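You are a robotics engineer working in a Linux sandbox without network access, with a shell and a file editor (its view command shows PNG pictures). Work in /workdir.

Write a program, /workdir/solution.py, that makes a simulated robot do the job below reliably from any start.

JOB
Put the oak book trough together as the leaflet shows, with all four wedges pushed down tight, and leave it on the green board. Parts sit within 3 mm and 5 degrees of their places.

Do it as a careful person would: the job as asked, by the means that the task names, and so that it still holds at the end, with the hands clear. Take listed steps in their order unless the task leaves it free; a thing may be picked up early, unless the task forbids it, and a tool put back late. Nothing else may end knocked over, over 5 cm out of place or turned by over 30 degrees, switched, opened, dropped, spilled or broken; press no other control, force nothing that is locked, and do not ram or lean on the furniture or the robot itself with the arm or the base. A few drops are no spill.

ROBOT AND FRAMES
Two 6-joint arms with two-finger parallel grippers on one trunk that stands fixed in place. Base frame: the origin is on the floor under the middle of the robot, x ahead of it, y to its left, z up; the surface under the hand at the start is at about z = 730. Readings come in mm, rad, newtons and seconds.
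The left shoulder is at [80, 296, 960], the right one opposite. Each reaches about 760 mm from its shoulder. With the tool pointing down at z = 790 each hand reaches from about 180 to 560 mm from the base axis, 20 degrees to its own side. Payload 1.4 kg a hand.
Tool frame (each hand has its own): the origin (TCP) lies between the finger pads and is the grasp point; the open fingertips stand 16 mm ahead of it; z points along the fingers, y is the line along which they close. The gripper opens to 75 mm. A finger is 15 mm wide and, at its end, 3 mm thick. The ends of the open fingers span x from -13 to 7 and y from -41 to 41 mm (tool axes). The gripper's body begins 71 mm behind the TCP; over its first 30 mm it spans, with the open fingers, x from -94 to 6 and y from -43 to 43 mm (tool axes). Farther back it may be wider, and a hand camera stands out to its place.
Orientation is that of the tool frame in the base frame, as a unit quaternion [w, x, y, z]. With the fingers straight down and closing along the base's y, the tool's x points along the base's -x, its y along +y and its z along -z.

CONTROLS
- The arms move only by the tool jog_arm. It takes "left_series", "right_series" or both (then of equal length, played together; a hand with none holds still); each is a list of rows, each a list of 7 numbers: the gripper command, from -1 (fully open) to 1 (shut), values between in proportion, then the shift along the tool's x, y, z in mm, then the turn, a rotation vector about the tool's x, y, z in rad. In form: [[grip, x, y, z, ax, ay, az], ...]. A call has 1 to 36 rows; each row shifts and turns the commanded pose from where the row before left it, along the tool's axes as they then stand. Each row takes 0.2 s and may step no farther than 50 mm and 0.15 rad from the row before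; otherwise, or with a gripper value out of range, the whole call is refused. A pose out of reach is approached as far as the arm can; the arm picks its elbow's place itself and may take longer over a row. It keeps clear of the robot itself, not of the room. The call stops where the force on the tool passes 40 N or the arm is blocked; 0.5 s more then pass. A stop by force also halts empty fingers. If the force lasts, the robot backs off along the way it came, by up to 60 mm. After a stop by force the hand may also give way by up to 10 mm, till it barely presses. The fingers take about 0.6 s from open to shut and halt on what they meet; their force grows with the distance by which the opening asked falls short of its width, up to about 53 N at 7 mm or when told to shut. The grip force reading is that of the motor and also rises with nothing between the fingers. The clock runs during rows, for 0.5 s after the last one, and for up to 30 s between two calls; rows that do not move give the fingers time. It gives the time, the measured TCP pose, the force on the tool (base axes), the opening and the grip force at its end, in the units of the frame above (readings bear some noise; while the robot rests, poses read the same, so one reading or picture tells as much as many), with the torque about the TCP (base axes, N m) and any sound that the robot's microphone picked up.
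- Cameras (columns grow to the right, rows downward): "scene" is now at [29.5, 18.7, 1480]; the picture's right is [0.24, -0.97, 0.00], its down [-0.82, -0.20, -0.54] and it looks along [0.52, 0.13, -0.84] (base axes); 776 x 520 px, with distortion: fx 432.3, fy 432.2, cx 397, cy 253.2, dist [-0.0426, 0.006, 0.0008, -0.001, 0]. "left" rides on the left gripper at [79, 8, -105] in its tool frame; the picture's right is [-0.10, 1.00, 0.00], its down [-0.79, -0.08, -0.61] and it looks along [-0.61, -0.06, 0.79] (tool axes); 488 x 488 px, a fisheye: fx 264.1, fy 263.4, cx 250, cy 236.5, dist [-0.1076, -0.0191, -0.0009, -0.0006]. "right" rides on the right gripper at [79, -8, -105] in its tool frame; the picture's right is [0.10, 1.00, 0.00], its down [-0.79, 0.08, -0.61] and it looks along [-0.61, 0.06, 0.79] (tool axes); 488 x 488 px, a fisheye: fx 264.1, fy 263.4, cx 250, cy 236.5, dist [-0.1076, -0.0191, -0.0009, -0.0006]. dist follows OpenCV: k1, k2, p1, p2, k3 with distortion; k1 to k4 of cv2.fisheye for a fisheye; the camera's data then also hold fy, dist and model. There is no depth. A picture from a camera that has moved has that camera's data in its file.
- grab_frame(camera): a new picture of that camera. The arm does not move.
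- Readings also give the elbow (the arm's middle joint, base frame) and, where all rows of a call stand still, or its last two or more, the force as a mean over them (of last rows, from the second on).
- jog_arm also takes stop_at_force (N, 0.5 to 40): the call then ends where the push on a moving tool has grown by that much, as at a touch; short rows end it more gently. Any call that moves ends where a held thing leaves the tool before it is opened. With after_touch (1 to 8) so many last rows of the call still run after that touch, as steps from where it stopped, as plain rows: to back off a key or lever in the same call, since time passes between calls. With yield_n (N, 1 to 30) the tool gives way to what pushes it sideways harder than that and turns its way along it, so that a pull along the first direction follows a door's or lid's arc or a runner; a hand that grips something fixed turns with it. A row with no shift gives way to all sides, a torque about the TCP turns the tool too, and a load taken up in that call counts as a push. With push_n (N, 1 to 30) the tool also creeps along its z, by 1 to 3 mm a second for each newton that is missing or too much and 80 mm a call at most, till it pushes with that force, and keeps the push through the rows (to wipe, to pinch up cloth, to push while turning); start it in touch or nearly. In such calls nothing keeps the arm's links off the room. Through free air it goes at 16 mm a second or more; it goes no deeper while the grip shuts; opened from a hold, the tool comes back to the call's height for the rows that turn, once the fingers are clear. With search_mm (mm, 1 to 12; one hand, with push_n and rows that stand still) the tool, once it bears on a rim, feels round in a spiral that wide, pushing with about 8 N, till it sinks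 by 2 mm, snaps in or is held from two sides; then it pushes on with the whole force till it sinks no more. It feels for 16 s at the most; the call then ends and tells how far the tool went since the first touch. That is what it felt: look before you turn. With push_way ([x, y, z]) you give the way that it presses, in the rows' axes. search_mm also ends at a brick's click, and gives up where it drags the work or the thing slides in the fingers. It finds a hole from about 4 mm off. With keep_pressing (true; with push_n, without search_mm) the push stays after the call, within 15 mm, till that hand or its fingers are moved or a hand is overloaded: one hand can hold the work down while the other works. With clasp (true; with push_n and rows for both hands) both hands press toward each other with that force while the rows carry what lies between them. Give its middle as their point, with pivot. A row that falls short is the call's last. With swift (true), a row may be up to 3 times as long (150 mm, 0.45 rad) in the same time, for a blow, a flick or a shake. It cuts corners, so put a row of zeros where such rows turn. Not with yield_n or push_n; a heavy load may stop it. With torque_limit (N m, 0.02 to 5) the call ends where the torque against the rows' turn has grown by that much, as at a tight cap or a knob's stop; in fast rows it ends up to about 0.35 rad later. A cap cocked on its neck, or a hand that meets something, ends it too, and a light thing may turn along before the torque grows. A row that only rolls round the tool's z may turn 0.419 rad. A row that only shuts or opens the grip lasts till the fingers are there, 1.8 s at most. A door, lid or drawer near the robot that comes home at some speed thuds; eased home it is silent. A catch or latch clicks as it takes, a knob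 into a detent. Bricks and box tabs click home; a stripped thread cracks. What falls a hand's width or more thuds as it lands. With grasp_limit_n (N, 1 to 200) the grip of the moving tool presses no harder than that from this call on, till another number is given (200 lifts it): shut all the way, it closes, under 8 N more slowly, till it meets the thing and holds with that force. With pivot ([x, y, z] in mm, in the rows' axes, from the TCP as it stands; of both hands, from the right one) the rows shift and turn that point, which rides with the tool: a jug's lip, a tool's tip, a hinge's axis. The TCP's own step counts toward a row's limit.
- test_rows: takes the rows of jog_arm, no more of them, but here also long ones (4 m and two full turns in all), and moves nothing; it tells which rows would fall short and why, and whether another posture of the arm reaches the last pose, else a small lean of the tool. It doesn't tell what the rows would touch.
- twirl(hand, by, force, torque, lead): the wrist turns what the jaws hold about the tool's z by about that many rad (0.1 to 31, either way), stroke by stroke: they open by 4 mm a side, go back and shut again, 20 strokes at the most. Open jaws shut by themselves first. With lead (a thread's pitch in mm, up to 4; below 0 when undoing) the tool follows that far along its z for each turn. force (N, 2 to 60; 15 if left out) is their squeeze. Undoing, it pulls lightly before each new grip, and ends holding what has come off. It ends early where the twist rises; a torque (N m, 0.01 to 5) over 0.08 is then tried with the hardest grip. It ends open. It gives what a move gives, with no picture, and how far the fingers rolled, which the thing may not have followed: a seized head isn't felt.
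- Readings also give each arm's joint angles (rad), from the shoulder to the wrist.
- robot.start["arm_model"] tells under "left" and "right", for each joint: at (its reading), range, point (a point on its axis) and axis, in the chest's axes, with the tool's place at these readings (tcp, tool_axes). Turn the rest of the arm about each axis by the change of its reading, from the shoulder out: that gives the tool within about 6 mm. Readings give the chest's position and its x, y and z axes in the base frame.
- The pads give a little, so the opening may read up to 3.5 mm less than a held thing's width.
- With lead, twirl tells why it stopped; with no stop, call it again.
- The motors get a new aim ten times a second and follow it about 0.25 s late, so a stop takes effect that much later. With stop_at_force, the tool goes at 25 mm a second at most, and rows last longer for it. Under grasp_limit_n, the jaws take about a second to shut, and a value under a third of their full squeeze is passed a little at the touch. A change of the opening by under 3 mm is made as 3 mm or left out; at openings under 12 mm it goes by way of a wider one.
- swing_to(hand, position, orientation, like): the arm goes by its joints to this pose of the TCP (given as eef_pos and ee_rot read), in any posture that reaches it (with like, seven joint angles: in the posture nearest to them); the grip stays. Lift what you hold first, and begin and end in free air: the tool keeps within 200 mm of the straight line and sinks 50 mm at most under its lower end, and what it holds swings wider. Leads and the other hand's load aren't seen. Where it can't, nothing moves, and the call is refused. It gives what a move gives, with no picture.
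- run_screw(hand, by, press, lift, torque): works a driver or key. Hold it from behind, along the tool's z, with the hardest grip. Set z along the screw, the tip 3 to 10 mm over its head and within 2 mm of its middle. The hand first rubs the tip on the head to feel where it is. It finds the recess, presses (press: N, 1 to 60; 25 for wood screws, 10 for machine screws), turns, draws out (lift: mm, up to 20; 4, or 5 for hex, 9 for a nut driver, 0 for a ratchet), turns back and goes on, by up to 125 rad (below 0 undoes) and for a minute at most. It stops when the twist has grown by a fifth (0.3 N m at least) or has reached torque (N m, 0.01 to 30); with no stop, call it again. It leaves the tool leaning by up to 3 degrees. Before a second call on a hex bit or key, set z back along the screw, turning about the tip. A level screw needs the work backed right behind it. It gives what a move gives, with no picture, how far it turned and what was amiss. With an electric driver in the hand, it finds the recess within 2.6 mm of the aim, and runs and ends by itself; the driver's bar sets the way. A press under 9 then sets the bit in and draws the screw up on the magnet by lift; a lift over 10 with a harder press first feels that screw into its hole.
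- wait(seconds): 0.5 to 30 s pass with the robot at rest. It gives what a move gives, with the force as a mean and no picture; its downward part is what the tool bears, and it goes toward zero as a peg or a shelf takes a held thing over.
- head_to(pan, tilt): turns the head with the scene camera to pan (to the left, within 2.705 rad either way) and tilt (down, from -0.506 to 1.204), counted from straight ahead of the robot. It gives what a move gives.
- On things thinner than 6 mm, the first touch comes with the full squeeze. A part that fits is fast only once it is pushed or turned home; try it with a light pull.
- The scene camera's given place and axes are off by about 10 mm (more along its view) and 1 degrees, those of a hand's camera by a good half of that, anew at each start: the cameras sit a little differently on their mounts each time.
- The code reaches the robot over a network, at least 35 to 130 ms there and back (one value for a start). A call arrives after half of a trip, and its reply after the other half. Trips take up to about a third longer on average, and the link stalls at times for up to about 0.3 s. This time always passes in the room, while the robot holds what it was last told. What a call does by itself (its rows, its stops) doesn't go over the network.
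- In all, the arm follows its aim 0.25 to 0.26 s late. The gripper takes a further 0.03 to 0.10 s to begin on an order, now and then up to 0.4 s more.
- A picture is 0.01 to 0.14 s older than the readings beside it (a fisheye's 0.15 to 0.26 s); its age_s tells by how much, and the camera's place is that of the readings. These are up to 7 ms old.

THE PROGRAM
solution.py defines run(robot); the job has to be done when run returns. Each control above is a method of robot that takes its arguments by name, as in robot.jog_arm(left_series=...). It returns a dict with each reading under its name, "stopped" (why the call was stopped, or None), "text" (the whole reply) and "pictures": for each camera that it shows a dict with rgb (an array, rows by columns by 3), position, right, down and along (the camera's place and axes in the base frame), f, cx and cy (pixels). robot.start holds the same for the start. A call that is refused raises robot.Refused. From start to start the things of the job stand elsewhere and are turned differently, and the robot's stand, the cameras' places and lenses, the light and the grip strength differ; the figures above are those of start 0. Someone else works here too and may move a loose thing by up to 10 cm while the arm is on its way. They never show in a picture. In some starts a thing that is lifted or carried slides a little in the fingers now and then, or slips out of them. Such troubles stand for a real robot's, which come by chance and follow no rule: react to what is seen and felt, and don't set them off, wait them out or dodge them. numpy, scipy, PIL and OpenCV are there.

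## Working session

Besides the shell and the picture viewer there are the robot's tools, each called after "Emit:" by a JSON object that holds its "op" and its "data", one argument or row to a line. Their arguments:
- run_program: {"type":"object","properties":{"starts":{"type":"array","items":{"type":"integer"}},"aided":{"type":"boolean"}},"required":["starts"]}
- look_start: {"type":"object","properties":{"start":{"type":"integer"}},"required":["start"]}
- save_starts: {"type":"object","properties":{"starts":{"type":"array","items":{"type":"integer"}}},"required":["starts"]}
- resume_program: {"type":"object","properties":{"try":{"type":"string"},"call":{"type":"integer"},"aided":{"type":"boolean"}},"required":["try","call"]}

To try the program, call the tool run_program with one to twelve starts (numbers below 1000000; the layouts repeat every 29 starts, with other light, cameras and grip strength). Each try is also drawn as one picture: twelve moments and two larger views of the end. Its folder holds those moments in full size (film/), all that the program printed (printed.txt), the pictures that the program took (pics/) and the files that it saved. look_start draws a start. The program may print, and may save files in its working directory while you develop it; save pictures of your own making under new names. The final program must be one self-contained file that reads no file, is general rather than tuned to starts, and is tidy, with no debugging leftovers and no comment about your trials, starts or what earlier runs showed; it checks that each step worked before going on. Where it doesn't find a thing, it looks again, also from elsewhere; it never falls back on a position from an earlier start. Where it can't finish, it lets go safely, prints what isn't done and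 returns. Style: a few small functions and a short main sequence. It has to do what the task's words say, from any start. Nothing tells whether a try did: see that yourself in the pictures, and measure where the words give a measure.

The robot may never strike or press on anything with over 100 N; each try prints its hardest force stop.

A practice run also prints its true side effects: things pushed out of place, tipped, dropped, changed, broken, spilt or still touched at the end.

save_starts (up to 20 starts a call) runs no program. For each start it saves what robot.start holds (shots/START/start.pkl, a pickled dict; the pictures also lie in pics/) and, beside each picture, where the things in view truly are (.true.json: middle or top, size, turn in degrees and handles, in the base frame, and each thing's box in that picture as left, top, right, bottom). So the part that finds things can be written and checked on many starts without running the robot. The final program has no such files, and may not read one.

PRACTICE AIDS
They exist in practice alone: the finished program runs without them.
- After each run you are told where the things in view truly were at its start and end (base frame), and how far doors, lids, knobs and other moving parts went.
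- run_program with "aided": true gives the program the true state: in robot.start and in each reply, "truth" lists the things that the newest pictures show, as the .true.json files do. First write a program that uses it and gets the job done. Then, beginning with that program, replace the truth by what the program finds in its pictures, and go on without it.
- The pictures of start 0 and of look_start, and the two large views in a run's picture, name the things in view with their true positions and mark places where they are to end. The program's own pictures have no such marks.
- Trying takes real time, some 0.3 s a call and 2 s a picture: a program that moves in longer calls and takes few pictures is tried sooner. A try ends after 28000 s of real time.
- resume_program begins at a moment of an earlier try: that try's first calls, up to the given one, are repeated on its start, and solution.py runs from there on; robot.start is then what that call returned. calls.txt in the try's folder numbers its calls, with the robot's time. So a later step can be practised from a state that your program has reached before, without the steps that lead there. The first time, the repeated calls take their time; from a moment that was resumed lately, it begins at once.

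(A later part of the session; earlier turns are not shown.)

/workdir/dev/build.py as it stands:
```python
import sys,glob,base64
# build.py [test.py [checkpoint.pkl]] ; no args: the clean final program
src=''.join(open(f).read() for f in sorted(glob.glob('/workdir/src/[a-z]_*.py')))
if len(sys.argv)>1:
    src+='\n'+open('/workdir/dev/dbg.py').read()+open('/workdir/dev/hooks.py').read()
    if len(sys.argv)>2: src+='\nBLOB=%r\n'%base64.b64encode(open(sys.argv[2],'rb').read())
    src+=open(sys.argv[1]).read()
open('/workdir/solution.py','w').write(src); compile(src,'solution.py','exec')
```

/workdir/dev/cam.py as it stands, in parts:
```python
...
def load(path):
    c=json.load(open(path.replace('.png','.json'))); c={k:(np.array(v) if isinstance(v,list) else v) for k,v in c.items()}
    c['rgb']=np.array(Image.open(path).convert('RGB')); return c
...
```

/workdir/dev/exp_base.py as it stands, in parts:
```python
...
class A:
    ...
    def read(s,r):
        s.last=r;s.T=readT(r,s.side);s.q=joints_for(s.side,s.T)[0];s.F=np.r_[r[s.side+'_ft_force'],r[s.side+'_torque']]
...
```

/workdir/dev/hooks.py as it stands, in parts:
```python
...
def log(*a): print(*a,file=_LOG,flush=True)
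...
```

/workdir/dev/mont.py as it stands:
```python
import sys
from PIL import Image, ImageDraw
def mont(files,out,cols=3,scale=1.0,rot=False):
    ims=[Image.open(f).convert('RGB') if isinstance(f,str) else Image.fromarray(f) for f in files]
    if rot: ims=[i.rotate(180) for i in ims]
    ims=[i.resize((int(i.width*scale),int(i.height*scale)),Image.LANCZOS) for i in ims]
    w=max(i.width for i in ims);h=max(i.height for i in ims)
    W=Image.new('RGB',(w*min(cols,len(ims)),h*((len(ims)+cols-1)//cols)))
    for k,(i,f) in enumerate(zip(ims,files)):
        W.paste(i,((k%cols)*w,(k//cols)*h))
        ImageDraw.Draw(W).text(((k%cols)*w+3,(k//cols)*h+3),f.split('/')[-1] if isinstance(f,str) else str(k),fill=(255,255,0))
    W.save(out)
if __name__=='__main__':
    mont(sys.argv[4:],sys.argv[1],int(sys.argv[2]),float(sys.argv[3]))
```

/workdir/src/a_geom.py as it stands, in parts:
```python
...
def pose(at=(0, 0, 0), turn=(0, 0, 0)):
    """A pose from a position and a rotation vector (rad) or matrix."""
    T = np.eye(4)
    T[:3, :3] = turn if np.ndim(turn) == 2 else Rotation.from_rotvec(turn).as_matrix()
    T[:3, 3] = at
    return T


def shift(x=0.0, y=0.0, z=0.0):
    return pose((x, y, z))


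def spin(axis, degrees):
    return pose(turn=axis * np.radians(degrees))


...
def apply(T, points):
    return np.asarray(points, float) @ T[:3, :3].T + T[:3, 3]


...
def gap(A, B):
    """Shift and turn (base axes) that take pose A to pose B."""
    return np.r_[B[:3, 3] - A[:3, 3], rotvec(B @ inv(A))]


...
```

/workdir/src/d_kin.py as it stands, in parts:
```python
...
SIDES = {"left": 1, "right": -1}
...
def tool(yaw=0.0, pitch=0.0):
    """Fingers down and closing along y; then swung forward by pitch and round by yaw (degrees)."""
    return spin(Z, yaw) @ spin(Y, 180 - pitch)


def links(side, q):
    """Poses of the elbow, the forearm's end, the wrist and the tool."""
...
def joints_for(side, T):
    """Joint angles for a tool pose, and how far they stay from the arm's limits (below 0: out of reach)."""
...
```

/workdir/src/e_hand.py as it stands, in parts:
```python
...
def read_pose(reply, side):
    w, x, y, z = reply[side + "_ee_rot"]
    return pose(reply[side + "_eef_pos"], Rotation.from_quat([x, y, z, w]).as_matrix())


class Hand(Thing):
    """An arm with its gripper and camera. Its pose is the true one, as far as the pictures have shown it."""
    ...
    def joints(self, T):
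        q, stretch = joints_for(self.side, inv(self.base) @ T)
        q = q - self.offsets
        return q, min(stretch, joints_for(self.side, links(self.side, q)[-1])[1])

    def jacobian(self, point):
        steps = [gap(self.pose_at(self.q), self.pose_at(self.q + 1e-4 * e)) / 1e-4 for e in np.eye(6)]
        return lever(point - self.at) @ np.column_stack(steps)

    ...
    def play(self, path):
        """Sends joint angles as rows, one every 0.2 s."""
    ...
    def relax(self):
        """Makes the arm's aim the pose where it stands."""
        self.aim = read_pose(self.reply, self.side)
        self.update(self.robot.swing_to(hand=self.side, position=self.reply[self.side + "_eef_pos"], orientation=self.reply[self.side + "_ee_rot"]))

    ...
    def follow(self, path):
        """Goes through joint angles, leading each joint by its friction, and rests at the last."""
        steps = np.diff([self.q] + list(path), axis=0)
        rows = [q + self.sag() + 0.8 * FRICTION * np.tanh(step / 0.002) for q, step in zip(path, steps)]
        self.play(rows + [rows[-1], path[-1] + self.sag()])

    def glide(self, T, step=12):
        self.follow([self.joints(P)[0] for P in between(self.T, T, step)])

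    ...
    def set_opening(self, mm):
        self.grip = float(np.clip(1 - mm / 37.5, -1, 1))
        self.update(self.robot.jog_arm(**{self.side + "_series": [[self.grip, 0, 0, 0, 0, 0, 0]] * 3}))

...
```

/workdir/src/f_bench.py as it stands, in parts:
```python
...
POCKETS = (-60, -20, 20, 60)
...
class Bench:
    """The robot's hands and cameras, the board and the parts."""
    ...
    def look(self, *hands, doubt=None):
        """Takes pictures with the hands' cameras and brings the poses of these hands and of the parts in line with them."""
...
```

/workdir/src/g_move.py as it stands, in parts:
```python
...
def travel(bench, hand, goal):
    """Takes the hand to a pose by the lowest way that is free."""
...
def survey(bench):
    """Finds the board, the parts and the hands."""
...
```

View /tmp/a.png

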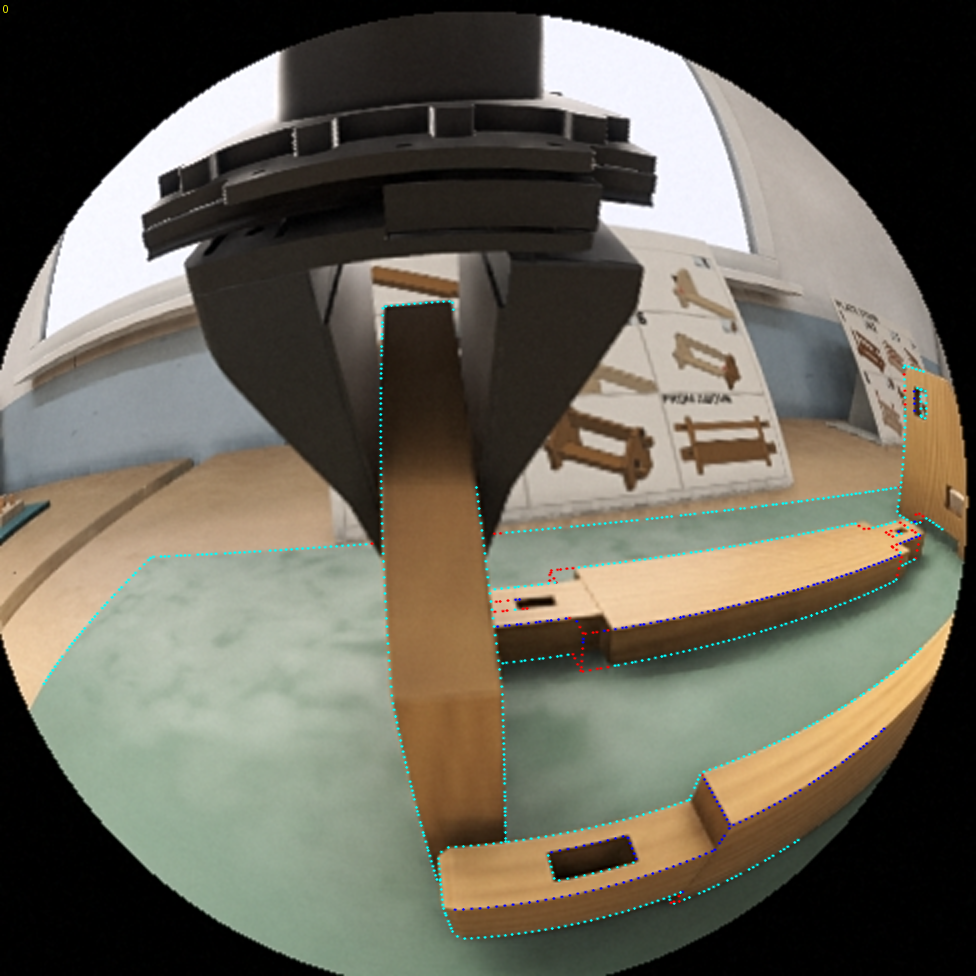

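```bash
cd /workdir; cat > /tmp/reach.py <<'EOF'
exec(open('/workdir/dev/lib.py').read())
B=pickle.load(open('dev/boards.pkl','rb'))
if isinstance(B,dict): B=[B[k] for k in sorted(B)]
def m(side,T): return joints_for(side,T)[1]
def best(side,Ts,gs): 
    r=[(min(m(side,T@g) for T in Ts),n) for n,g in gs.items()]; return max(r)
endg={p:shift(-20,0,95)@tool(0,p) for p in (20,35,50)}
shg={(y,p):shift(0,y,9)@tool(90,p) for y in (-25,-50) for p in (15,30,40)}
shgL={(y,p):shift(0,y,9)@tool(-90,p) for y in (25,) for p in (0,15,30,40)}
rg={(y,p):shift(0,y,10)@tool(90,p) for y in (-25,-50) for p in (15,30,45)}
wl={p:shift(0,10,30)@tool(-90,p) for p in (60,70,80)}
wr={p:shift(0,-3,62)@tool(90,p) for p in (20,30,45)}
for i,b in enumerate(B):
    b=np.array(b); 
    if b.shape!=(4,4): b=pose((b[0],b[1],740))@spin(Z,b[2])
    out=[]
    sp=best('right',[b@shift(35,0,9)],shg)
    A=[]
    for bx in (-15,0,20,40):
      for by in range(-40,101,20):
        s=b@shift(bx,by)
        r=[best('left',[s@shift(y=119),b@shift(30,245)],endg),best('right',[s@shift(-21,0,39),s@shift(-21,-60,39)],shg),best('left',[s@shift(-21,135,48),s@shift(-21,135,75)],wl)]
        A.append((min(x[0] for x in r),bx,by,r))
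    a=max(A,key=lambda x:x[0])
    Bs=[]
    for bx in (-85,-60,-40,-15,0):
      for by in range(-60,141,20):
        s=b@shift(bx,by)
        r=[best('left',[s@shift(y=119)],endg),best('right',[s@shift(45,0,106),s@shift(45,-60,106),b@shift(-105,0,22)],rg),best('left',[s@shift(45,135,118),s@shift(45,135,145)],wl),
           best('right',[s@shift(y=-119),s@shift(y=-180),b@shift(30,-245)],endg),best('right',[s@shift(-21,-135,48),s@shift(45,-135,118),s@shift(45,-135,145)],wr)]
        Bs.append((min(x[0] for x in r),bx,by,r))
    c=max(Bs,key=lambda x:x[0])
    f=lambda r:' '.join('%.2f%s'%(x[0],str(x[1]).replace(' ','') if isinstance(x[1],tuple) else '@%d'%x[1]) for x in r)
    print(i,b[:2,3].round(),'pick',f([sp]),'| A',a[1:3],f(a[3]),'| B',c[1:3],f(c[3]))
EOF
python3 /tmp/reach.py
```

```text
0 [432. 170.] pick 0.21(-50,40) | A (40, -40) 1.05@20 0.45(-50,40) 0.07@60 | B (-15, -60) 0.94@20 0.45(-50,45) 0.17@60 0.98@35 0.43@45
1 [445. -56.] pick 0.77(-50,40) | A (-15, -40) 0.95@35 0.82(-25,15) 0.59@60 | B (-85, 40) 0.97@20 0.85(-25,30) 0.51@60 0.76@20 0.55@45
2 [438.  33.] pick 0.65(-50,40) | A (-15, -40) 1.00@20 0.93(-25,30) 0.50@60 | B (-85, -40) 0.92@20 0.85(-25,30) 0.51@60 0.75@20 0.56@45
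3 [432.  81.] pick 0.58(-50,40) | A (40, -40) 0.92@20 0.76(-50,40) 0.44@60 | B (-85, -60) 0.82@20 0.88(-50,30) 0.49@60 0.78@20 0.67@45
4 [444. -24.] pick 0.74(-50,40) | A (-15, -40) 0.90@35 0.88(-25,15) 0.55@60 | B (-85, 0) 0.99@20 0.86(-25,30) 0.51@60 0.74@20 0.53@45
5 [437. -40.] pick 0.78(-50,40) | A (-15, -40) 0.87@35 0.85(-25,15) 0.58@60 | B (-85, 20) 0.95@20 0.86(-25,30) 0.52@60 0.73@20 0.53@45
6 [397. 122.] pick 0.64(-50,40) | A (40, -40) 0.98@20 0.84(-50,40) 0.21@60 | B (0, -60) 0.92@20 0.75(-50,45) 0.33@60 0.95@20 0.66@45
7 [435.   4.] pick 0.73(-50,40) | A (-15, -40) 0.97@20 0.90(-50,15) 0.53@60 | B (-85, -20) 0.93@20 0.87(-25,30) 0.51@60 0.73@20 0.54@45
8 [532.  78.] pick -0.06(-50,40) | A (-15, -40) 0.93@35 0.50(-50,40) 0.46@60 | B (-85, -60) 0.99@20 0.55(-50,45) 0.49@60 0.81@35 0.41@45
9 [424. 134.] pick 0.43(-50,40) | A (40, -40) 1.05@20 0.64(-50,40) 0.20@60 | B (0, -60) 1.02@20 0.54(-50,45) 0.31@60 0.94@35 0.48@45
10 [437.  39.] pick 0.64(-50,40) | A (-15, -40) 1.01@20 0.92(-25,30) 0.50@60 | B (-85, -60) 0.96@20 0.86(-25,30) 0.52@60 0.73@20 0.52@45
11 [530. 100.] pick -0.12(-50,40) | A (0, -40) 0.93@35 0.37(-50,40) 0.36@60 | B (-85, -60) 1.03@20 0.52(-50,45) 0.39@60 0.78@35 0.42@45
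12 [442. -38.] pick 0.79(-50,40) | A (-15, -40) 0.93@35 0.89(-25,15) 0.56@60 | B (-85, 0) 1.02@20 0.86(-25,30) 0.52@60 0.70@20 0.52@45
13 [433.  46.] pick 0.67(-50,40) | A (-15, -40) 1.03@20 0.96(-50,30) 0.49@60 | B (-85, -60) 0.92@20 0.89(-25,30) 0.51@60 0.71@20 0.57@45
14 [436. 107.] pick 0.45(-50,40) | A (40, -40) 0.95@20 0.65(-50,40) 0.34@60 | B (-15, -60) 1.05@20 0.62(-50,45) 0.44@60 0.88@20 0.52@45
15 [382.  92.] pick 0.80(-50,40) | A (40, -40) 0.87@20 0.91(-50,40) 0.40@60 | B (-85, -60) 0.64@20 0.99(-25,30) 0.49@60 0.65@20 0.60@30
16 [483.   5.] pick 0.43(-50,40) | A (-15, -40) 1.03@35 0.80(-25,40) 0.52@60 | B (-85, 0) 1.04@20 0.79(-25,45) 0.50@60 0.79@20 0.51@45
17 [527. 102.] pick -0.13(-50,40) | A (-15, -40) 0.97@35 0.45(-50,40) 0.38@60 | B (-85, -60) 1.03@20 0.51(-50,45) 0.44@60 0.77@35 0.40@45
18 [475.  84.] pick 0.29(-50,40) | A (40, -40) 0.98@35 0.48(-50,40) 0.46@60 | B (-85, -60) 0.98@20 0.80(-50,45) 0.49@60 0.72@20 0.57@45
19 [440. 127.] pick 0.36(-50,40) | A (40, -40) 0.96@20 0.57(-50,40) 0.24@60 | B (-15, -60) 1.03@20 0.55(-50,45) 0.35@60 0.92@35 0.48@45
20 [393.   1.] pick 0.94(-25,40) | A (-15, -40) 0.95@20 1.00(-25,15) 0.54@60 | B (-85, -40) 0.87@20 0.82(-25,30) 0.54@60 0.54@20 0.54@45
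21 [481.  29.] pick 0.41(-50,40) | A (-15, -40) 1.03@35 0.85(-25,40) 0.50@60 | B (-85, -40) 1.03@20 0.79(-25,45) 0.50@60 0.80@20 0.50@45
22 [492. -42.] pick 0.48(-50,40) | A (-15, -40) 0.87@50 0.75(-25,30) 0.54@60 | B (-85, 40) 1.03@20 0.79(-50,45) 0.49@60 0.81@20 0.53@45
23 [526. 162.] pick -0.32(-50,40) | A (0, -40) 0.89@35 0.20(-50,40) 0.10@60 | B (-85, -60) 1.06@20 0.39(-50,45) 0.10@60 0.83@50 0.37@45
24 [431. 126.] pick 0.40(-50,40) | A (40, -40) 1.01@20 0.60(-50,40) 0.27@60 | B (-15, -60) 0.99@20 0.58(-50,45) 0.38@60 0.90@35 0.49@45
25 [481. -55.] pick 0.55(-50,40) | A (-15, -40) 0.86@35 0.76(-25,15) 0.57@60 | B (-85, 60) 1.04@20 0.81(-25,45) 0.49@60 0.85@20 0.54@45
26 [526. 117.] pick -0.17(-50,40) | A (0, -40) 0.97@35 0.32(-50,40) 0.32@60 | B (-85, -60) 1.05@20 0.48(-50,45) 0.37@60 0.74@35 0.39@45
27 [392.  64.] pick 0.85(-50,40) | A (-15, -40) 0.92@20 1.00(-25,30) 0.49@60 | B (-85, -60) 0.74@20 0.98(-25,30) 0.50@60 0.61@20 0.57@45
28 [435.   4.] pick 0.73(-50,40) | A (-15, -40) 0.97@20 0.90(-50,15) 0.53@60 | B (-85, -20) 0.93@20 0.87(-25,30) 0.51@60 0.73@20 0.54@45
```

```bash
cd /workdir; cat > /tmp/reach2.py <<'EOF'
exec(open('/workdir/dev/lib.py').read())
B=pickle.load(open('dev/boards.pkl','rb'))
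if isinstance(B,dict): B=[B[k] for k in sorted(B)]
B=[np.array(b) if np.shape(b)==(4,4) else pose((b[0],b[1],740))@spin(Z,b[2]) for b in B]
def m(side,T): return joints_for(side,T)[1]
print('R at block: min margin over layouts / count of layouts<0.12, per wedge')
for yaw in (90,-90,0):
  for p in (-60,-45,-30,-15,0,15,30,45,60):
    r=np.array([[m('right',b@shift(x,-335,60)@tool(yaw,p)) for x in POCKETS] for b in B])
    print(yaw,p,r.min(0),(r<.12).sum(0))
print('L at left slots by site yaw, layouts 0,23,6')
for i in (0,23,6):
  for p in (45,60,70,80):
    print(i,p,[round(min(m('left',B[i]@shift(bx,-40)@spin(Z,y)@shift(x,145,z)@tool(-90,p)) for x,z in ((-21,60),(-21,100),(45,130),(45,170))),2) for bx in (0,) for y in (0,10,20,30,40)])
EOF
python3 /tmp/reach2.py
```

```text
R at block: min margin over layouts / count of layouts<0.12, per wedge
90 -60 [-0.48 -0.45 -0.72 -1.02] [ 9 12 14 21]
90 -45 [-0.1  -0.27 -0.47 -0.77] [ 1  6  6 12]
90 -30 [ 0.23 -0.   -0.25 -0.55] [0 1 5 7]
90 -15 [ 0.45  0.2  -0.07 -0.36] [0 0 4 5]
90 0 [ 0.34  0.35  0.09 -0.2 ] [0 0 1 5]
90 15 [ 0.2   0.23  0.22 -0.08] [0 0 0 5]
90 30 [ 0.03  0.07  0.11 -0.04] [4 3 1 5]
90 45 [-0.18 -0.12 -0.08 -0.25] [12 10 10 15]
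90 60 [-0.44 -0.38 -0.39 -0.48] [19 18 18 20]
-90 -60 [-0.06 -0.27 -0.41 -0.5 ] [ 4  7 14 19]
-90 -45 [ 0.25  0.13 -0.12 -0.27] [ 0  0  4 13]
-90 -30 [ 0.46  0.37  0.19 -0.09] [0 0 0 8]
-90 -15 [ 0.37  0.38  0.25 -0.05] [0 0 0 7]
-90 0 [ 0.25  0.27  0.24 -0.05] [0 0 0 5]
-90 15 [ 0.11  0.15  0.14 -0.15] [1 0 0 5]
-90 30 [-0.05 -0.   -0.09 -0.31] [8 6 7 7]
-90 45 [-0.25 -0.2  -0.29 -0.52] [16 16 15 15]
-90 60 [-0.51 -0.53 -0.5  -0.78] [24 23 23 22]
0 -60 [-1.04 -1.42 -1.83 -2.26] [29 29 29 29]
0 -45 [-0.73 -1.1  -1.48 -1.9 ] [29 29 29 29]
0 -30 [-0.37 -0.71 -1.07 -1.46] [23 26 29 29]
0 -15 [-0.01 -0.28 -0.61 -0.96] [ 5  8 17 25]
0 0 [ 0.43  0.16 -0.14 -0.46] [ 0  0  5 10]
0 15 [0.67 0.57 0.32 0.04] [0 0 0 5]
0 30 [0.4  0.56 0.72 0.48] [0 0 0 0]
0 45 [0.15 0.3  0.46 0.63] [0 0 0 0]
0 60 [-0.07  0.09  0.25  0.41] [6 3 0 0]
L at left slots by site yaw, layouts 0,23,6
0 45 [np.float64(0.25), np.float64(0.5), np.float64(0.63), np.float64(0.42), np.float64(0.25)]
0 60 [np.float64(0.03), np.float64(0.33), np.float64(0.5), np.float64(0.31), np.float64(0.08)]
0 70 [np.float64(-0.24), np.float64(0.1), np.float64(0.32), np.float64(0.26), np.float64(0.02)]
0 80 [np.float64(-0.62), np.float64(-0.34), np.float64(0.14), np.float64(0.19), np.float64(-0.56)]
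23 45 [np.float64(-0.24), np.float64(0.24), np.float64(0.58), np.float64(0.83), np.float64(0.66)]
23 60 [np.float64(-0.36), np.float64(0.25), np.float64(0.51), np.float64(0.57), np.float64(0.49)]
23 70 [np.float64(-0.52), np.float64(0.15), np.float64(0.33), np.float64(0.41), np.float64(0.41)]
23 80 [np.float64(-0.84), np.float64(-0.2), np.float64(0.15), np.float64(0.26), np.float64(-0.02)]
6 45 [np.float64(0.41), np.float64(0.65), np.float64(0.47), np.float64(0.28), np.float64(0.14)]
6 60 [np.float64(0.18), np.float64(0.49), np.float64(0.39), np.float64(0.13), np.float64(-0.05)]
6 70 [np.float64(-0.08), np.float64(0.32), np.float64(0.33), np.float64(0.07), np.float64(-0.39)]
6 80 [np.float64(-0.51), np.float64(-0.05), np.float64(0.15), np.float64(-0.26), np.float64(-1.1)]
```

```bash
cd /workdir; cat >> dev/hooks.py <<'EOF'
_upd=Hand.update; _JL=open('joints.txt','w')
def _u(self,reply):
    _upd(self,reply); s=self.side
    print(s,reply['time_s'],*joints_for(s,self.aim)[0].round(5),*self.q.round(5),*reply[s+'_ft_force'],*reply[s+'_torque'],self.opening,reply[s+'_finger_force'],file=_JL,flush=True)
    if 'text' in reply and any(w in reply['text'] for w in ('sound','click','thud','heard')): log('  SOUND',reply['time_s'],[l for l in reply['text'].split('\n') if any(w in l for w in ('sound','click','thud','heard'))])
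Hand.update=_u
EOF
cat > /tmp/t2.py <<'EOF'
def run(robot):
    b=Bench(robot); L,R=b.hands
    rng=np.random.default_rng(0)
    for h in b.hands:
        base=joints_for(h.side,shift(380,200*h.sign,960)@tool(-30*h.sign,30))[0]
        h.follow(list(np.linspace(h.q,base,12)))
        for k in range(30):
            h.play([base+rng.normal(0,.03,6)])
    print(sorted(R.reply.keys())); print(R.reply['text'])
EOF
python3 dev/build.py /tmp/t2.py
```

```text
(no output)
```

Emit:
{"op": "run_program", "data": {
  "starts": [4],
  "aided": true
}}

```text
start 4: the program ran to its end; ended at 55 s after 62 calls; force stops 0; side effects: none; picture: runs/013_start4/film.png
truly, at the start (base frame, mm): green board top [444.0, -24.0, 740.0], turned -90.0 degrees; trough shelf middle [479.0, -24.0, 749.0], turned -90.0 degrees; trough rail middle [339.0, -24.0, 762.0], turned -90.0 degrees; trough end middle [475.0, 221.0, 808.0], turned -90.0 degrees; dark wedge middle [384.0, -359.0, 777.0], turned -90.0 degrees; dark wedge middle [424.0, -359.0, 777.0], turned -90.0 degrees; trough end middle [474.0, -269.0, 808.0], turned -90.0 degrees; dark wedge middle [464.0, -359.0, 777.0], turned -90.0 degrees; dark wedge middle [504.0, -359.0, 777.0], turned -90.0 degrees; wedge block middle [444.0, -359.0, 755.0], turned -90.0 degrees; split spindle middle [564.0, -635.0, 812.0], turned -90.0 degrees; turned knob middle [575.0, -712.0, 923.0], turned -90.0 degrees; split spindle middle [616.0, -635.0, 812.0], turned 10.0 degrees; spindle middle [575.0, -760.0, 826.0], turned -90.0 degrees; spindle block middle [590.0, -635.0, 741.0], turned -90.0 degrees; top rail middle [575.0, -830.0, 896.0], turned -90.0 degrees
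truly, at the end (base frame, mm): green board top [444.0, -24.0, 740.0], turned -90.0 degrees; trough shelf middle [479.0, -24.0, 749.0], turned -90.0 degrees; trough rail middle [339.0, -24.0, 762.0], turned -90.0 degrees; trough end middle [475.0, 221.0, 808.0], turned -90.0 degrees; dark wedge middle [384.0, -359.0, 777.0], turned -90.0 degrees; dark wedge middle [424.0, -359.0, 777.0], turned -90.0 degrees; trough end middle [474.0, -269.0, 808.0], turned -90.0 degrees; dark wedge middle [464.0, -359.0, 777.0], turned -90.0 degrees; dark wedge middle [504.0, -359.0, 777.0], turned -90.0 degrees; wedge block middle [444.0, -359.0, 755.0], turned -90.0 degrees; book trough parts board middle [444.0, -24.0, 735.0], turned -90.0 degrees; book trough leaflet middle [749.0, 7.0, 863.0], turned -85.0 degrees
['chest axes', 'chest position', 'head pan, tilt', 'left_ee_rot', 'left_eef_pos', 'left_elbow', 'left_finger_force', 'left_ft_force', 'left_joint angles', 'left_opening', 'left_torque', 'pictures', "right joints allow a turn about the tool's z of", 'right_ee_rot', 'right_eef_pos', 'right_elbow', 'right_finger_force', 'right_ft_force', 'right_joint angles', 'right_opening', 'right_torque', 'stopped', 'text', 'time_s', 'truth']
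time_s: 55.3
left_eef_pos: [379.1, 185.6, 966.1]
left_ee_rot: [0.251, 0.266, 0.926, -0.093]
left_ft_force: [0.9, -0.8, -0.5]
left_torque: [0.02, -0.01, 0.07]
left_opening: 75.1
left_finger_force: 0.1
left_joint angles: [0.286, -0.051, 0.0, 1.974, 0.702, 1.395, -0.225]
left_elbow: [66.0, 298.2, 1224.1]
right_eef_pos: [376.4, -187.1, 965.9]
right_ee_rot: [0.245, -0.262, 0.931, 0.068]
right_ft_force: [2.4, 0.3, 2.4]
right_torque: [0.01, 0.04, 0.05]
right_opening: 75.1
right_finger_force: 0.0
right_joint angles: [0.312, -0.051, 0.0, 1.967, 0.721, 1.456, -0.208]
right_elbow: [65.9, -298.1, 1224.2]
right joints allow a turn about the tool's z of: [2.269, -1.92]
chest position: [0.2, -0.0, 960.0]
chest axes: [[1.0, 0.0, 0.0], [0.0, 1.0, 0.0], [0.0, 0.0, 1.0]]
head pan, tilt: [0.03, 0.873]
```

```bash
cd /workdir; cat > /tmp/k.py <<'EOF'
exec(open('/workdir/dev/lib.py').read())
rows=[l.split() for l in open('runs/013_start4/joints.txt')]
for side in SIDES:
    D=np.array([[float(x) for x in r[1:]] for r in rows if r[0]==side])[2:]
    E=D[:,1:7]-D[:,7:13]; tau=[]
    for d in D:
        q=d[7:13]; T=links(side,q)[-1]
        J=np.column_stack([gap(T,links(side,q+1e-4*e)[-1])/1e-4 for e in np.eye(6)])
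        tau.append(J.T@np.r_[d[13:16]/1000,d[16:19]])
    tau=np.array(tau)
    for j in range(6):
        A=np.c_[E[:,j],np.ones(len(E))]; c=np.linalg.lstsq(A,tau[:,j],rcond=None)[0]
        print(side,j,'K=%.1f off=%.3f res=%.3f'%(c[0],c[1],(A@c-tau[:,j]).std()),'E range',(E[:,j].min()*1e3).round(1),(E[:,j].max()*1e3).round(1))
EOF
python3 /tmp/k.py
```

```text
left 0 K=-22.2 off=-0.024 res=0.158 E range -8.2 13.9
left 1 K=4.0 off=0.201 res=0.630 E range -26.9 20.3
left 2 K=-87.8 off=-0.075 res=0.830 E range -24.4 25.8
left 3 K=-18.8 off=-0.061 res=0.854 E range -29.5 26.5
left 4 K=0.8 off=0.063 res=0.107 E range -21.2 21.9
left 5 K=-4.8 off=-0.007 res=0.045 E range -22.1 25.0
right 0 K=-22.0 off=0.048 res=0.229 E range -12.1 14.1
right 1 K=-6.7 off=0.200 res=0.640 E range -23.4 19.7
right 2 K=-77.5 off=-0.058 res=0.697 E range -32.5 21.1
right 3 K=-0.2 off=0.085 res=0.802 E range -26.2 29.6
right 4 K=-0.0 off=-0.014 res=0.137 E range -26.5 26.7
right 5 K=-3.7 off=0.006 res=0.065 E range -20.8 19.4
```

```bash
cd /workdir; sed -i 's/h.play(\[base+rng.normal(0,.03,6)\])/h.play([base+rng.normal(0,.02,6)]*5)/; /print(sorted/d' /tmp/t2.py; python3 dev/build.py /tmp/t2.py
```

```text
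(no output)
```

Emit:
{"op": "run_program", "data": {
  "starts": [4],
  "aided": true
}}

```text
start 4: the program ran to its end; ended at 102 s after 62 calls; force stops 0; side effects: none; picture: runs/014_start4/film.png
truly, at the start (base frame, mm): green board top [444.0, -24.0, 740.0], turned -90.0 degrees; trough shelf middle [479.0, -24.0, 749.0], turned -90.0 degrees; trough rail middle [339.0, -24.0, 762.0], turned -90.0 degrees; trough end middle [475.0, 221.0, 808.0], turned -90.0 degrees; dark wedge middle [384.0, -359.0, 777.0], turned -90.0 degrees; dark wedge middle [424.0, -359.0, 777.0], turned -90.0 degrees; trough end middle [474.0, -269.0, 808.0], turned -90.0 degrees; dark wedge middle [464.0, -359.0, 777.0], turned -90.0 degrees; dark wedge middle [504.0, -359.0, 777.0], turned -90.0 degrees; wedge block middle [444.0, -359.0, 755.0], turned -90.0 degrees; split spindle middle [564.0, -635.0, 812.0], turned -90.0 degrees; turned knob middle [575.0, -712.0, 923.0], turned -90.0 degrees; split spindle middle [616.0, -635.0, 812.0], turned 10.0 degrees; spindle middle [575.0, -760.0, 826.0], turned -90.0 degrees; spindle block middle [590.0, -635.0, 741.0], turned -90.0 degrees; top rail middle [575.0, -830.0, 896.0], turned -90.0 degrees
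truly, at the end (base frame, mm): green board top [444.0, -24.0, 740.0], turned -90.0 degrees; trough shelf middle [479.0, -24.0, 749.0], turned -90.0 degrees; trough rail middle [339.0, -24.0, 762.0], turned -90.0 degrees; trough end middle [475.0, 221.0, 808.0], turned -90.0 degrees; dark wedge middle [384.0, -359.0, 777.0], turned -90.0 degrees; dark wedge middle [424.0, -359.0, 777.0], turned -90.0 degrees; trough end middle [474.0, -269.0, 808.0], turned -90.0 degrees; dark wedge middle [464.0, -359.0, 777.0], turned -90.0 degrees; dark wedge middle [504.0, -359.0, 777.0], turned -90.0 degrees; wedge block middle [444.0, -359.0, 755.0], turned -90.0 degrees; book trough parts board middle [444.0, -24.0, 735.0], turned -90.0 degrees; book trough leaflet middle [749.0, 7.0, 863.0], turned -85.0 degrees
```

```bash
cd /workdir; sed -i 's/013_start4/014_start4/' /tmp/k.py; cat >> /tmp/k.py <<'EOF'
    print(np.c_[E*1e3,tau][:14])
    print(np.linalg.lstsq(np.c_[E,np.ones(len(E))],tau,rcond=None)[0].T)
EOF
python3 /tmp/k.py
```

```text
left 0 K=-31.1 off=0.093 res=0.192 E range -8.9 11.6
left 1 K=2.7 off=0.192 res=0.548 E range -22.3 16.5
left 2 K=-82.3 off=-0.117 res=0.742 E range -24.0 26.4
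left 3 K=-16.9 off=-0.030 res=0.742 E range -21.0 21.6
left 4 K=-1.4 off=0.005 res=0.135 E range -16.4 17.4
left 5 K=-7.6 off=0.011 res=0.050 E range -12.0 14.2
[[  1.24  -7.54  11.07  -5.86  -7.73  11.64   0.02  -0.54  -1.2   -0.69  -0.01  -0.06]
 [  7.27  11.7  -11.95 -21.    -8.05   4.53  -0.24   0.62   1.83   1.22   0.17   0.04]
 [  2.62 -10.74 -23.83  -4.31   0.86  -2.83   0.22   1.08   0.97   0.19  -0.05   0.06]
 [  5.02  15.58  -3.45  17.43  -2.3   12.1   -0.21  -0.52  -0.7   -0.3    0.14  -0.12]
 [  7.21  -4.2  -13.75 -16.68   1.47   8.08  -0.43   0.53   0.55   0.17   0.25  -0.09]
 [ -6.64 -10.83  -1.17  12.19   6.29   9.31   0.3   -0.04  -0.82  -0.74  -0.16  -0.1 ]
 [ -0.24  -8.08   4.41  10.76  -7.65  11.63  -0.3   -0.28  -1.48  -1.17   0.23  -0.18]
 [  1.76  10.32  -5.18 -17.05   6.02  10.93  -0.06   0.07   0.16   0.18   0.04  -0.11]
 [  4.35  12.72  -3.9  -16.78  -9.94 -11.98  -0.15   0.33   1.03   0.72   0.09   0.06]
 [ -2.29  -8.34   0.79  13.72  -8.78 -10.45   0.12  -0.22  -0.9   -0.7   -0.05   0.05]
 [ 11.62 -10.5    8.04  -5.53  17.37  -0.02  -0.23  -0.67  -1.83  -1.12   0.01   0.04]
 [  9.03   7.85 -11.59 -18.01   5.83  13.46  -0.16   0.71   1.78   1.16   0.11  -0.02]
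 [  2.91 -20.47  11.3    0.4   -4.25  14.18  -0.04  -0.26  -1.39  -1.06   0.03  -0.11]
 [ -2.26  10.34 -14.17   7.69  -2.88  -8.96   0.57   0.47   1.62   1.05  -0.25   0.16]]
[[-38.11   1.42  -1.17  -0.86  10.58  -6.7    0.13]
 [ 17.54 -11.43 -41.73  -5.91  -4.12  -3.94  -0.02]
 [ 34.26  24.66 -74.88 -10.59  -7.37 -14.15  -0.09]
 [ 18.49  28.83 -38.53  -8.75  -2.92 -10.25  -0.07]
 [ 19.21  -0.78  -1.3    0.35  -8.8    5.33  -0.07]
 [ -1.66   0.82  -1.33  -1.05   1.2   -7.53   0.01]]
right 0 K=-22.6 off=0.030 res=0.237 E range -12.5 12.8
right 1 K=-9.3 off=0.207 res=0.559 E range -25.1 19.9
right 2 K=-97.4 off=-0.136 res=0.644 E range -24.7 12.0
right 3 K=-6.1 off=0.054 res=0.796 E range -18.3 16.3
right 4 K=-1.2 off=0.002 res=0.131 E range -19.3 14.6
right 5 K=-3.3 off=0.002 res=0.058 E range -15.2 14.1
[[ -0.35 -14.92   6.58 -10.65  -5.43  11.19   0.41  -0.41  -1.99  -1.42  -0.17  -0.  ]
 [ -3.06  19.89  -2.98 -11.1   -6.56  -3.43  -0.01  -0.48  -0.03   0.35   0.02   0.03]
 [  9.25  -8.75 -11.72  16.28   5.07   7.28  -0.31   0.61   0.58   0.04   0.24  -0.1 ]
 [ -6.67   3.53 -19.32 -12.72  -1.02   3.42   0.14   0.56   1.43   0.94  -0.02  -0.03]
 [  6.6  -17.28  -0.08 -17.78   7.33   5.35  -0.41   0.2   -0.21  -0.28   0.17  -0.12]
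 [ -0.61  14.84 -13.17   7.57   7.66  -7.25   0.17   0.99   2.61   1.62  -0.07   0.08]
 [ -2.11 -20.49  -7.01   4.37   9.38  -1.87   0.08   0.69   0.64   0.03  -0.08   0.05]
 [ -1.29   1.49  -0.22 -16.1   10.39  12.79  -0.07   0.36   1.03   0.7    0.05  -0.04]
 [  2.22 -20.63  -2.65 -17.39  14.01  14.07   0.19   0.38  -0.32  -0.46  -0.1   -0.05]
 [ -0.77 -25.14  -8.3  -11.31  -9.87  -1.     0.15   0.92   0.81   0.12   0.02   0.05]
 [ 11.91  -6.29  11.83   0.38  13.    12.54  -0.15  -0.54  -1.56  -1.01   0.04  -0.11]
 [  0.63  16.44 -15.87  -8.97  -7.56  10.13   0.24   0.25   0.92   0.68  -0.05   0.04]
 [ 12.84  -6.52   9.21   8.21  -9.3   11.07  -0.08  -0.28  -1.41  -1.07   0.08  -0.1 ]
 [  2.15  12.63 -15.86  -9.74 -10.     2.93   0.55   1.01   2.39   1.45  -0.18   0.15]]
[[-28.26   0.77  -0.09   1.87  -2.06  17.48   0.02]
 [  0.7  -11.75 -49.2    1.24   7.71   1.01   0.01]
 [  0.28  26.51 -96.46  -5.22  22.42 -10.98  -0.05]
 [ -0.79  31.07 -51.87  -9.52  13.5  -10.74  -0.06]
 [ 14.65  -0.32  -1.76  -0.58  -2.43  -5.74  -0.01]
 [ -2.47   1.16  -2.15  -1.2   -0.26  -2.83  -0.01]]
```

```bash
cd /workdir; cat > /tmp/t2.py <<'EOF'
def run(robot):
    b=Bench(robot); L,R=b.hands
    survey(b)
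    L.set_opening(0); K=np.array([80,80,80,10,10,10.])*1000
    for yaw,pitch in ((0,35),(-80,35),(-30,0)):
        T=b.board.T@shift(-90,260,40)@tool(yaw,pitch)
        if yaw<-45: T=b.board.T@shift(-140,200,40)@tool(yaw,pitch)
        travel(b,L,T); b.look(L)
        tip=(7,0,16) if pitch>5 else (0,0,16)
        L.glide(shift(z=738-apply(L.T,tip)[2])@L.T,5); q0=L.q
        J=L.jacobian(apply(L.T,tip))
        for F in (5,10,15,20,25,15,5):
            dq=J[:3].T@(0,0,-F)/K
            L.play([q0+dq]*4)
            log(yaw,pitch,F,'dq',(dq*1e3).round(0),'moved',((L.q-q0)*1e3).round(0),'e',((q0+dq-L.q)*1e3).round(0),L.reply['left_ft_force'],L.reply['left_torque'])
            if F==25: b.look(L); log('Jz',J[2].round(0))
        L.play([q0]*2); L.glide(shift(z=60)@L.T)
EOF
python3 dev/build.py /tmp/t2.py
```

```text
(no output)
```

Emit:
{"op": "run_program", "data": {
  "starts": [4],
  "aided": true
}}

```text
start 4: the program ran to its end; ended at 98 s after 47 calls; force stops 0; side effects: none; picture: runs/015_start4/film.png
truly, at the start (base frame, mm): green board top [444.0, -24.0, 740.0], turned -90.0 degrees; trough shelf middle [479.0, -24.0, 749.0], turned -90.0 degrees; trough rail middle [339.0, -24.0, 762.0], turned -90.0 degrees; trough end middle [475.0, 221.0, 808.0], turned -90.0 degrees; dark wedge middle [384.0, -359.0, 777.0], turned -90.0 degrees; dark wedge middle [424.0, -359.0, 777.0], turned -90.0 degrees; trough end middle [474.0, -269.0, 808.0], turned -90.0 degrees; dark wedge middle [464.0, -359.0, 777.0], turned -90.0 degrees; dark wedge middle [504.0, -359.0, 777.0], turned -90.0 degrees; wedge block middle [444.0, -359.0, 755.0], turned -90.0 degrees; split spindle middle [564.0, -635.0, 812.0], turned -90.0 degrees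; turned knob middle [575.0, -712.0, 923.0], turned -90.0 degrees; split spindle middle [616.0, -635.0, 812.0], turned 10.0 degrees; spindle middle [575.0, -760.0, 826.0], turned -90.0 degrees; spindle block middle [590.0, -635.0, 741.0], turned -90.0 degrees; top rail middle [575.0, -830.0, 896.0], turned -90.0 degrees
truly, at the end (base frame, mm): green board top [444.0, -24.0, 740.0], turned -90.0 degrees; trough shelf middle [479.0, -24.0, 749.0], turned -90.0 degrees; trough rail middle [339.0, -24.0, 762.0], turned -90.0 degrees; trough end middle [486.0, 220.0, 808.0], turned -91.0 degrees; dark wedge middle [384.0, -359.0, 777.0], turned -90.0 degrees; dark wedge middle [424.0, -359.0, 777.0], turned -90.0 degrees; trough end middle [474.0, -269.0, 808.0], turned -90.0 degrees; dark wedge middle [464.0, -359.0, 777.0], turned -90.0 degrees; dark wedge middle [504.0, -359.0, 777.0], turned -90.0 degrees; wedge block middle [444.0, -359.0, 755.0], turned -90.0 degrees; book trough parts board middle [444.0, -24.0, 735.0], turned -90.0 degrees; book trough leaflet middle [749.0, 7.0, 863.0], turned -85.0 degrees; split spindle middle [564.0, -635.0, 812.0], turned -90.0 degrees; turned knob middle [575.0, -712.0, 923.0], turned -90.0 degrees; split spindle middle [616.0, -635.0, 812.0], turned 10.0 degrees; spindle block middle [590.0, -635.0, 741.0], turned -90.0 degrees
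```

```bash
cd /workdir; cat runs/015_start4/log.txt
```

```text
  look 0 t=35 (0.4s) 0.86 l[  0.3 -11.    3.   -1.   -0.8  -0.5] s0.95/136 r0.98/120 e0.85/40 e0.60/25
0 35 5 dq [ 0. 18. 13. 51. -6. -0.] moved [-1. -0. -0.  4.  2. -4.] e [ 1. 18. 13. 47. -8.  3.] [1.8, -0.4, 3.0] [0.0, -0.02, -0.05]
0 35 10 dq [  0.  36.  26. 101. -12.  -1.] moved [-2. -1.  7. -7.  3. -5.] e [  2.  37.  19. 108. -15.   4.] [2.2, -0.2, 4.6] [0.07, -0.03, -0.11]
0 35 15 dq [  0.  55.  39. 152. -18.  -1.] moved [-2. -0.  5. -4.  2. -5.] e [  2.  55.  34. 156. -20.   4.] [1.5, 1.2, 4.9] [-0.02, -0.1, -0.05]
0 35 20 dq [  0.  73.  52. 202. -24.  -1.] moved [-2. -0.  5. -4.  2. -5.] e [  2.  73.  47. 206. -26.   4.] [1.4, 1.1, 4.4] [-0.01, -0.08, -0.04]
0 35 25 dq [  0.  91.  65. 253. -30.  -1.] moved [-2. -0.  5. -4.  2. -5.] e [  2.  91.  60. 257. -32.   3.] [0.5, 1.7, 5.0] [-0.01, -0.1, -0.05]
  look 1 t=42 (0.3s) 0.79 l[ 2.  -0.5  1.2 -0.5 -0.1  0.3] s0.74/91 r0.82/118 e0.83/23
Jz [  -1. -292. -208. -101.   12.    1.]
0 35 15 dq [  0.  55.  39. 152. -18.  -1.] moved [ -2.   0.   5. -14.  -0.  -0.] e [  2.  54.  34. 165. -17.  -1.] [0.7, 0.0, -1.2] [0.0, 0.11, 0.02]
0 35 5 dq [ 0. 18. 13. 51. -6. -0.] moved [   2.  -40.   -2. -115.    7.    4.] e [ -2.  58.  15. 166. -13.  -4.] [-0.5, 1.7, -3.0] [-0.04, 0.08, 0.03]
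  look 2 t=54 (0.3s) 0.93 l[-4.6 -1.1 -3.2  0.7 -0.1  0.7] s0.99/126 r0.96/113 e1.00/23 e0.69/91 b1.00/14
-80 35 5 dq [ 0. 24. 18. 86. 15. 12.] moved [  9. -56.  -4. -47.  37.   4.] e [ -9.  80.  22. 133. -22.   8.] [0.0, 0.7, -2.2] [0.01, 0.08, -0.04]
-80 35 10 dq [  0.  47.  37. 172.  30.  23.] moved [  9. -53.  -5.   3.  52.  16.] e [ -8. 100.  41. 169. -22.   7.] [-0.5, 1.7, 2.5] [-0.04, -0.09, -0.04]
-80 35 15 dq [  0.  71.  55. 259.  44.  35.] moved [  8. -13.   4.  88.  65.  26.] e [ -7.  85.  51. 171. -20.   9.] [-1.4, 1.2, 2.1] [-0.03, -0.11, -0.07]
-80 35 20 dq [  0.  95.  73. 345.  59.  47.] moved [  8.   6.  26. 173.  83.  44.] e [ -8.  89.  47. 171. -24.   3.] [-0.8, 1.8, 2.2] [-0.07, -0.06, -0.12]
-80 35 25 dq [  1. 118.  92. 431.  74.  59.] moved [  8.  25.  47. 223.  90.  58.] e [ -7.  93.  45. 208. -16.   1.] [-0.8, 1.9, 5.4] [0.01, -0.08, -0.05]
  look 3 t=65 (0.3s) 0.86 l[-1.7 -0.6 -1.8 -0.7 -0.4  0.3] s0.94/95 r0.87/38 e0.73/115
Jz [  -2. -379. -294. -172.  -30.  -23.]
-80 35 15 dq [  0.  71.  55. 259.  44.  35.] moved [ 14.   1.  27. 104.  82.  59.] e [-14.  70.  28. 154. -37. -24.] [1.2, -0.3, -3.1] [0.01, 0.1, 0.04]
-80 35 5 dq [ 0. 24. 18. 86. 15. 12.] moved [ 14. -65.  14. -68.  57.  25.] e [-14.  89.   5. 155. -43. -14.] [1.1, -0.3, -2.7] [0.05, 0.06, 0.12]
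  look 4 t=79 (0.4s) 0.93 l[-3.2  1.7  2.4 -0.   1.  -1.1] s0.98/147 r0.91/139 e0.96/107 e0.88/143 b0.90/20 w1.00/12
-30 0 5 dq [ 0. 25. 18. 46. -5.  3.] moved [   8. -132.   26.  -69.    8.    7.] e [ -7. 157.  -8. 116. -13.  -4.] [5.1, 0.0, 0.6] [0.01, 0.07, -0.05]
-30 0 10 dq [  0.  50.  37.  93. -10.   6.] moved [  10. -130.   46.  -49.   11.   11.] e [-10. 181.  -9. 142. -21.  -5.] [0.8, 1.6, 1.9] [-0.02, -0.07, -0.07]
-30 0 15 dq [  0.  76.  55. 139. -14.   9.] moved [   8. -106.   55.    9.    9.   13.] e [ -8. 182.   0. 130. -23.  -4.] [-1.3, 0.2, 2.1] [0.06, -0.08, -0.01]
-30 0 20 dq [  1. 101.  74. 186. -19.  12.] moved [  8. -75.  65.  49.  -0.  14.] e [ -8. 176.   9. 136. -19.  -2.] [0.0, -0.3, 1.6] [0.03, -0.09, -0.05]
-30 0 25 dq [  1. 126.  92. 232. -24.  15.] moved [ 11. -46.  77. 109.  -3.  24.] e [-11. 172.  15. 123. -21.  -9.] [0.3, 0.2, 1.7] [-0.01, -0.08, -0.07]
  look 5 t=91 (0.3s) 0.94 l[1.  1.7 1.1 0.2 0.1 0.5] s0.98/153 r0.91/136 e0.94/109 e0.91/141 b1.00/20 w1.00/13
Jz [  -2. -404. -296.  -93.   10.   -6.]
-30 0 15 dq [  0.  76.  55. 139. -14.   9.] moved [ 12. -69.  73.  33.  -1.  26.] e [-12. 144. -18. 106. -13. -17.] [-0.7, 1.1, -2.7] [-0.02, 0.04, -0.01]
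-30 0 5 dq [ 0. 25. 18. 46. -5.  3.] moved [  12. -123.   32.  -51.    7.   22.] e [-12. 148. -13.  97. -12. -19.] [-0.3, 0.0, -1.8] [-0.06, 0.09, 0.01]
```

```bash
cd /workdir; cat > /tmp/t2.py <<'EOF'
def run(robot):
    b=Bench(robot); L,R=b.hands
    survey(b)
    L.set_opening(0); K=np.array([80,80,80,10,10,10.])*1000
    T=b.board.T@shift(-90,290,40)@tool(0,35)
    travel(b,L,T); b.look(L); tip=(7,0,16)
    def st(tag): log(tag,'e',((joints_for('left',L.aim)[0]-L.q)*1e3).round(0),'dT',(gap(read_pose(L.reply,'left'),L.aim)*[1,1,1,1e3,1e3,1e3]).round(0),'q',((L.q-q0)*1e3).round(0),L.reply['left_ft_force'],[l for l in L.reply['text'].split('\n') if not l.startswith(('left_','right_','chest','head','time_s','left joints'))])
    for mode,amt in (('z',8),('z',15),('z',25),('z',50),('f',10),('f',20),('f',30)):
        L.glide(shift(z=738-apply(L.T,tip)[2])@L.T,5); q0=L.q; T0=L.T
        J=L.jacobian(apply(L.T,tip))
        q=L.joints(shift(z=-amt)@L.T)[0] if mode=='z' else q0+J[:3].T@(0,0,-amt)/K
        L.play(list(np.linspace(q0,q,6))+[q]*3); st('%s%d press'%(mode,amt))
        L.play([q]*3); st('   hold')
        L.play([q]*3); st('   hold')
        up=L.joints(shift(z=20)@T0)[0]
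        L.play(list(np.linspace(q,up,6))+[up]*3); st('   up  ')
        L.relax(); L.glide(T,8)
EOF
python3 dev/build.py /tmp/t2.py
```

```text
(no output)
```

Emit:
{"op": "run_program", "data": {
  "starts": [4],
  "aided": true
}}

```text
start 4: the program crashed; ended at 51 s after 20 calls; force stops 1, the hardest at 40 N; side effects: none; picture: runs/016_start4/film.png
truly, at the start (base frame, mm): green board top [444.0, -24.0, 740.0], turned -90.0 degrees; trough shelf middle [479.0, -24.0, 749.0], turned -90.0 degrees; trough rail middle [339.0, -24.0, 762.0], turned -90.0 degrees; trough end middle [475.0, 221.0, 808.0], turned -90.0 degrees; dark wedge middle [384.0, -359.0, 777.0], turned -90.0 degrees; dark wedge middle [424.0, -359.0, 777.0], turned -90.0 degrees; trough end middle [474.0, -269.0, 808.0], turned -90.0 degrees; dark wedge middle [464.0, -359.0, 777.0], turned -90.0 degrees; dark wedge middle [504.0, -359.0, 777.0], turned -90.0 degrees; wedge block middle [444.0, -359.0, 755.0], turned -90.0 degrees; split spindle middle [564.0, -635.0, 812.0], turned -90.0 degrees; turned knob middle [575.0, -712.0, 923.0], turned -90.0 degrees; split spindle middle [616.0, -635.0, 812.0], turned 10.0 degrees; spindle middle [575.0, -760.0, 826.0], turned -90.0 degrees; spindle block middle [590.0, -635.0, 741.0], turned -90.0 degrees; top rail middle [575.0, -830.0, 896.0], turned -90.0 degrees
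truly, at the end (base frame, mm): green board top [444.0, -24.0, 740.0], turned -90.0 degrees; trough shelf middle [479.0, -24.0, 749.0], turned -90.0 degrees; trough rail middle [339.0, -24.0, 762.0], turned -90.0 degrees; trough end middle [475.0, 221.0, 808.0], turned -90.0 degrees; dark wedge middle [384.0, -359.0, 777.0], turned -90.0 degrees; dark wedge middle [424.0, -359.0, 777.0], turned -90.0 degrees; trough end middle [474.0, -269.0, 808.0], turned -90.0 degrees; dark wedge middle [464.0, -359.0, 777.0], turned -90.0 degrees; dark wedge middle [504.0, -359.0, 777.0], turned -90.0 degrees; wedge block middle [444.0, -359.0, 755.0], turned -90.0 degrees; book trough parts board middle [444.0, -24.0, 735.0], turned -90.0 degrees; split spindle middle [564.0, -635.0, 812.0], turned -90.0 degrees; turned knob middle [575.0, -712.0, 923.0], turned -90.0 degrees; split spindle middle [616.0, -635.0, 812.0], turned 10.0 degrees; spindle block middle [590.0, -635.0, 741.0], turned -90.0 degrees
Traceback (most recent call last):
  File "solution.py", line 921, in run
    L.play(list(np.linspace(q0,q,6))+[q]*3); st('%s%d press'%(mode,amt))
    ~~~~~~^^^^^^^^^^^^^^^^^^^^^^^^^^^^^^^^^
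  File "solution.py", line 506, in play
    raise Trouble(f"the {self.name} was stopped: {self.reply['stopped']}")
<run_path>.Trouble: the left hand was stopped: None
```

```bash
cd /workdir; cat runs/016_start4/log.txt
```

```text
  look 0 t=34 (0.4s) 0.84 l[  0.7 -11.3   2.3  -1.   -0.8  -0.3] s0.88/130 r0.93/92 e0.92/24 e0.98/62
z8 press e [ 1. 27.  4. -9. -1. -1.] dT [-5.  1. -7.  3. 21. -2.] q [ -0.  15.  -0. -35.   1.   1.] [-1.7, 0.7, 7.2] []
   hold e [ 0. 27.  2. -6. -2. -1.] dT [-5.  1. -7.  3. 23. -2.] q [ -0.  15.   1. -39.   2.   1.] [-2.2, 0.7, 7.8] []
   hold e [ 0. 27.  2. -6. -2. -1.] dT [-5.  1. -7.  3. 23. -2.] q [ -0.  15.   1. -39.   2.   1.] [-2.4, 1.1, 8.1] []
   up   e [  0. -13. -18.  18.   0.   0.] dT [  6.  -1.   6.  -2. -13.  -0.] q [ -1. -86.   4.  95.  -0.  -0.] [-0.7, 0.2, -4.7] []
```

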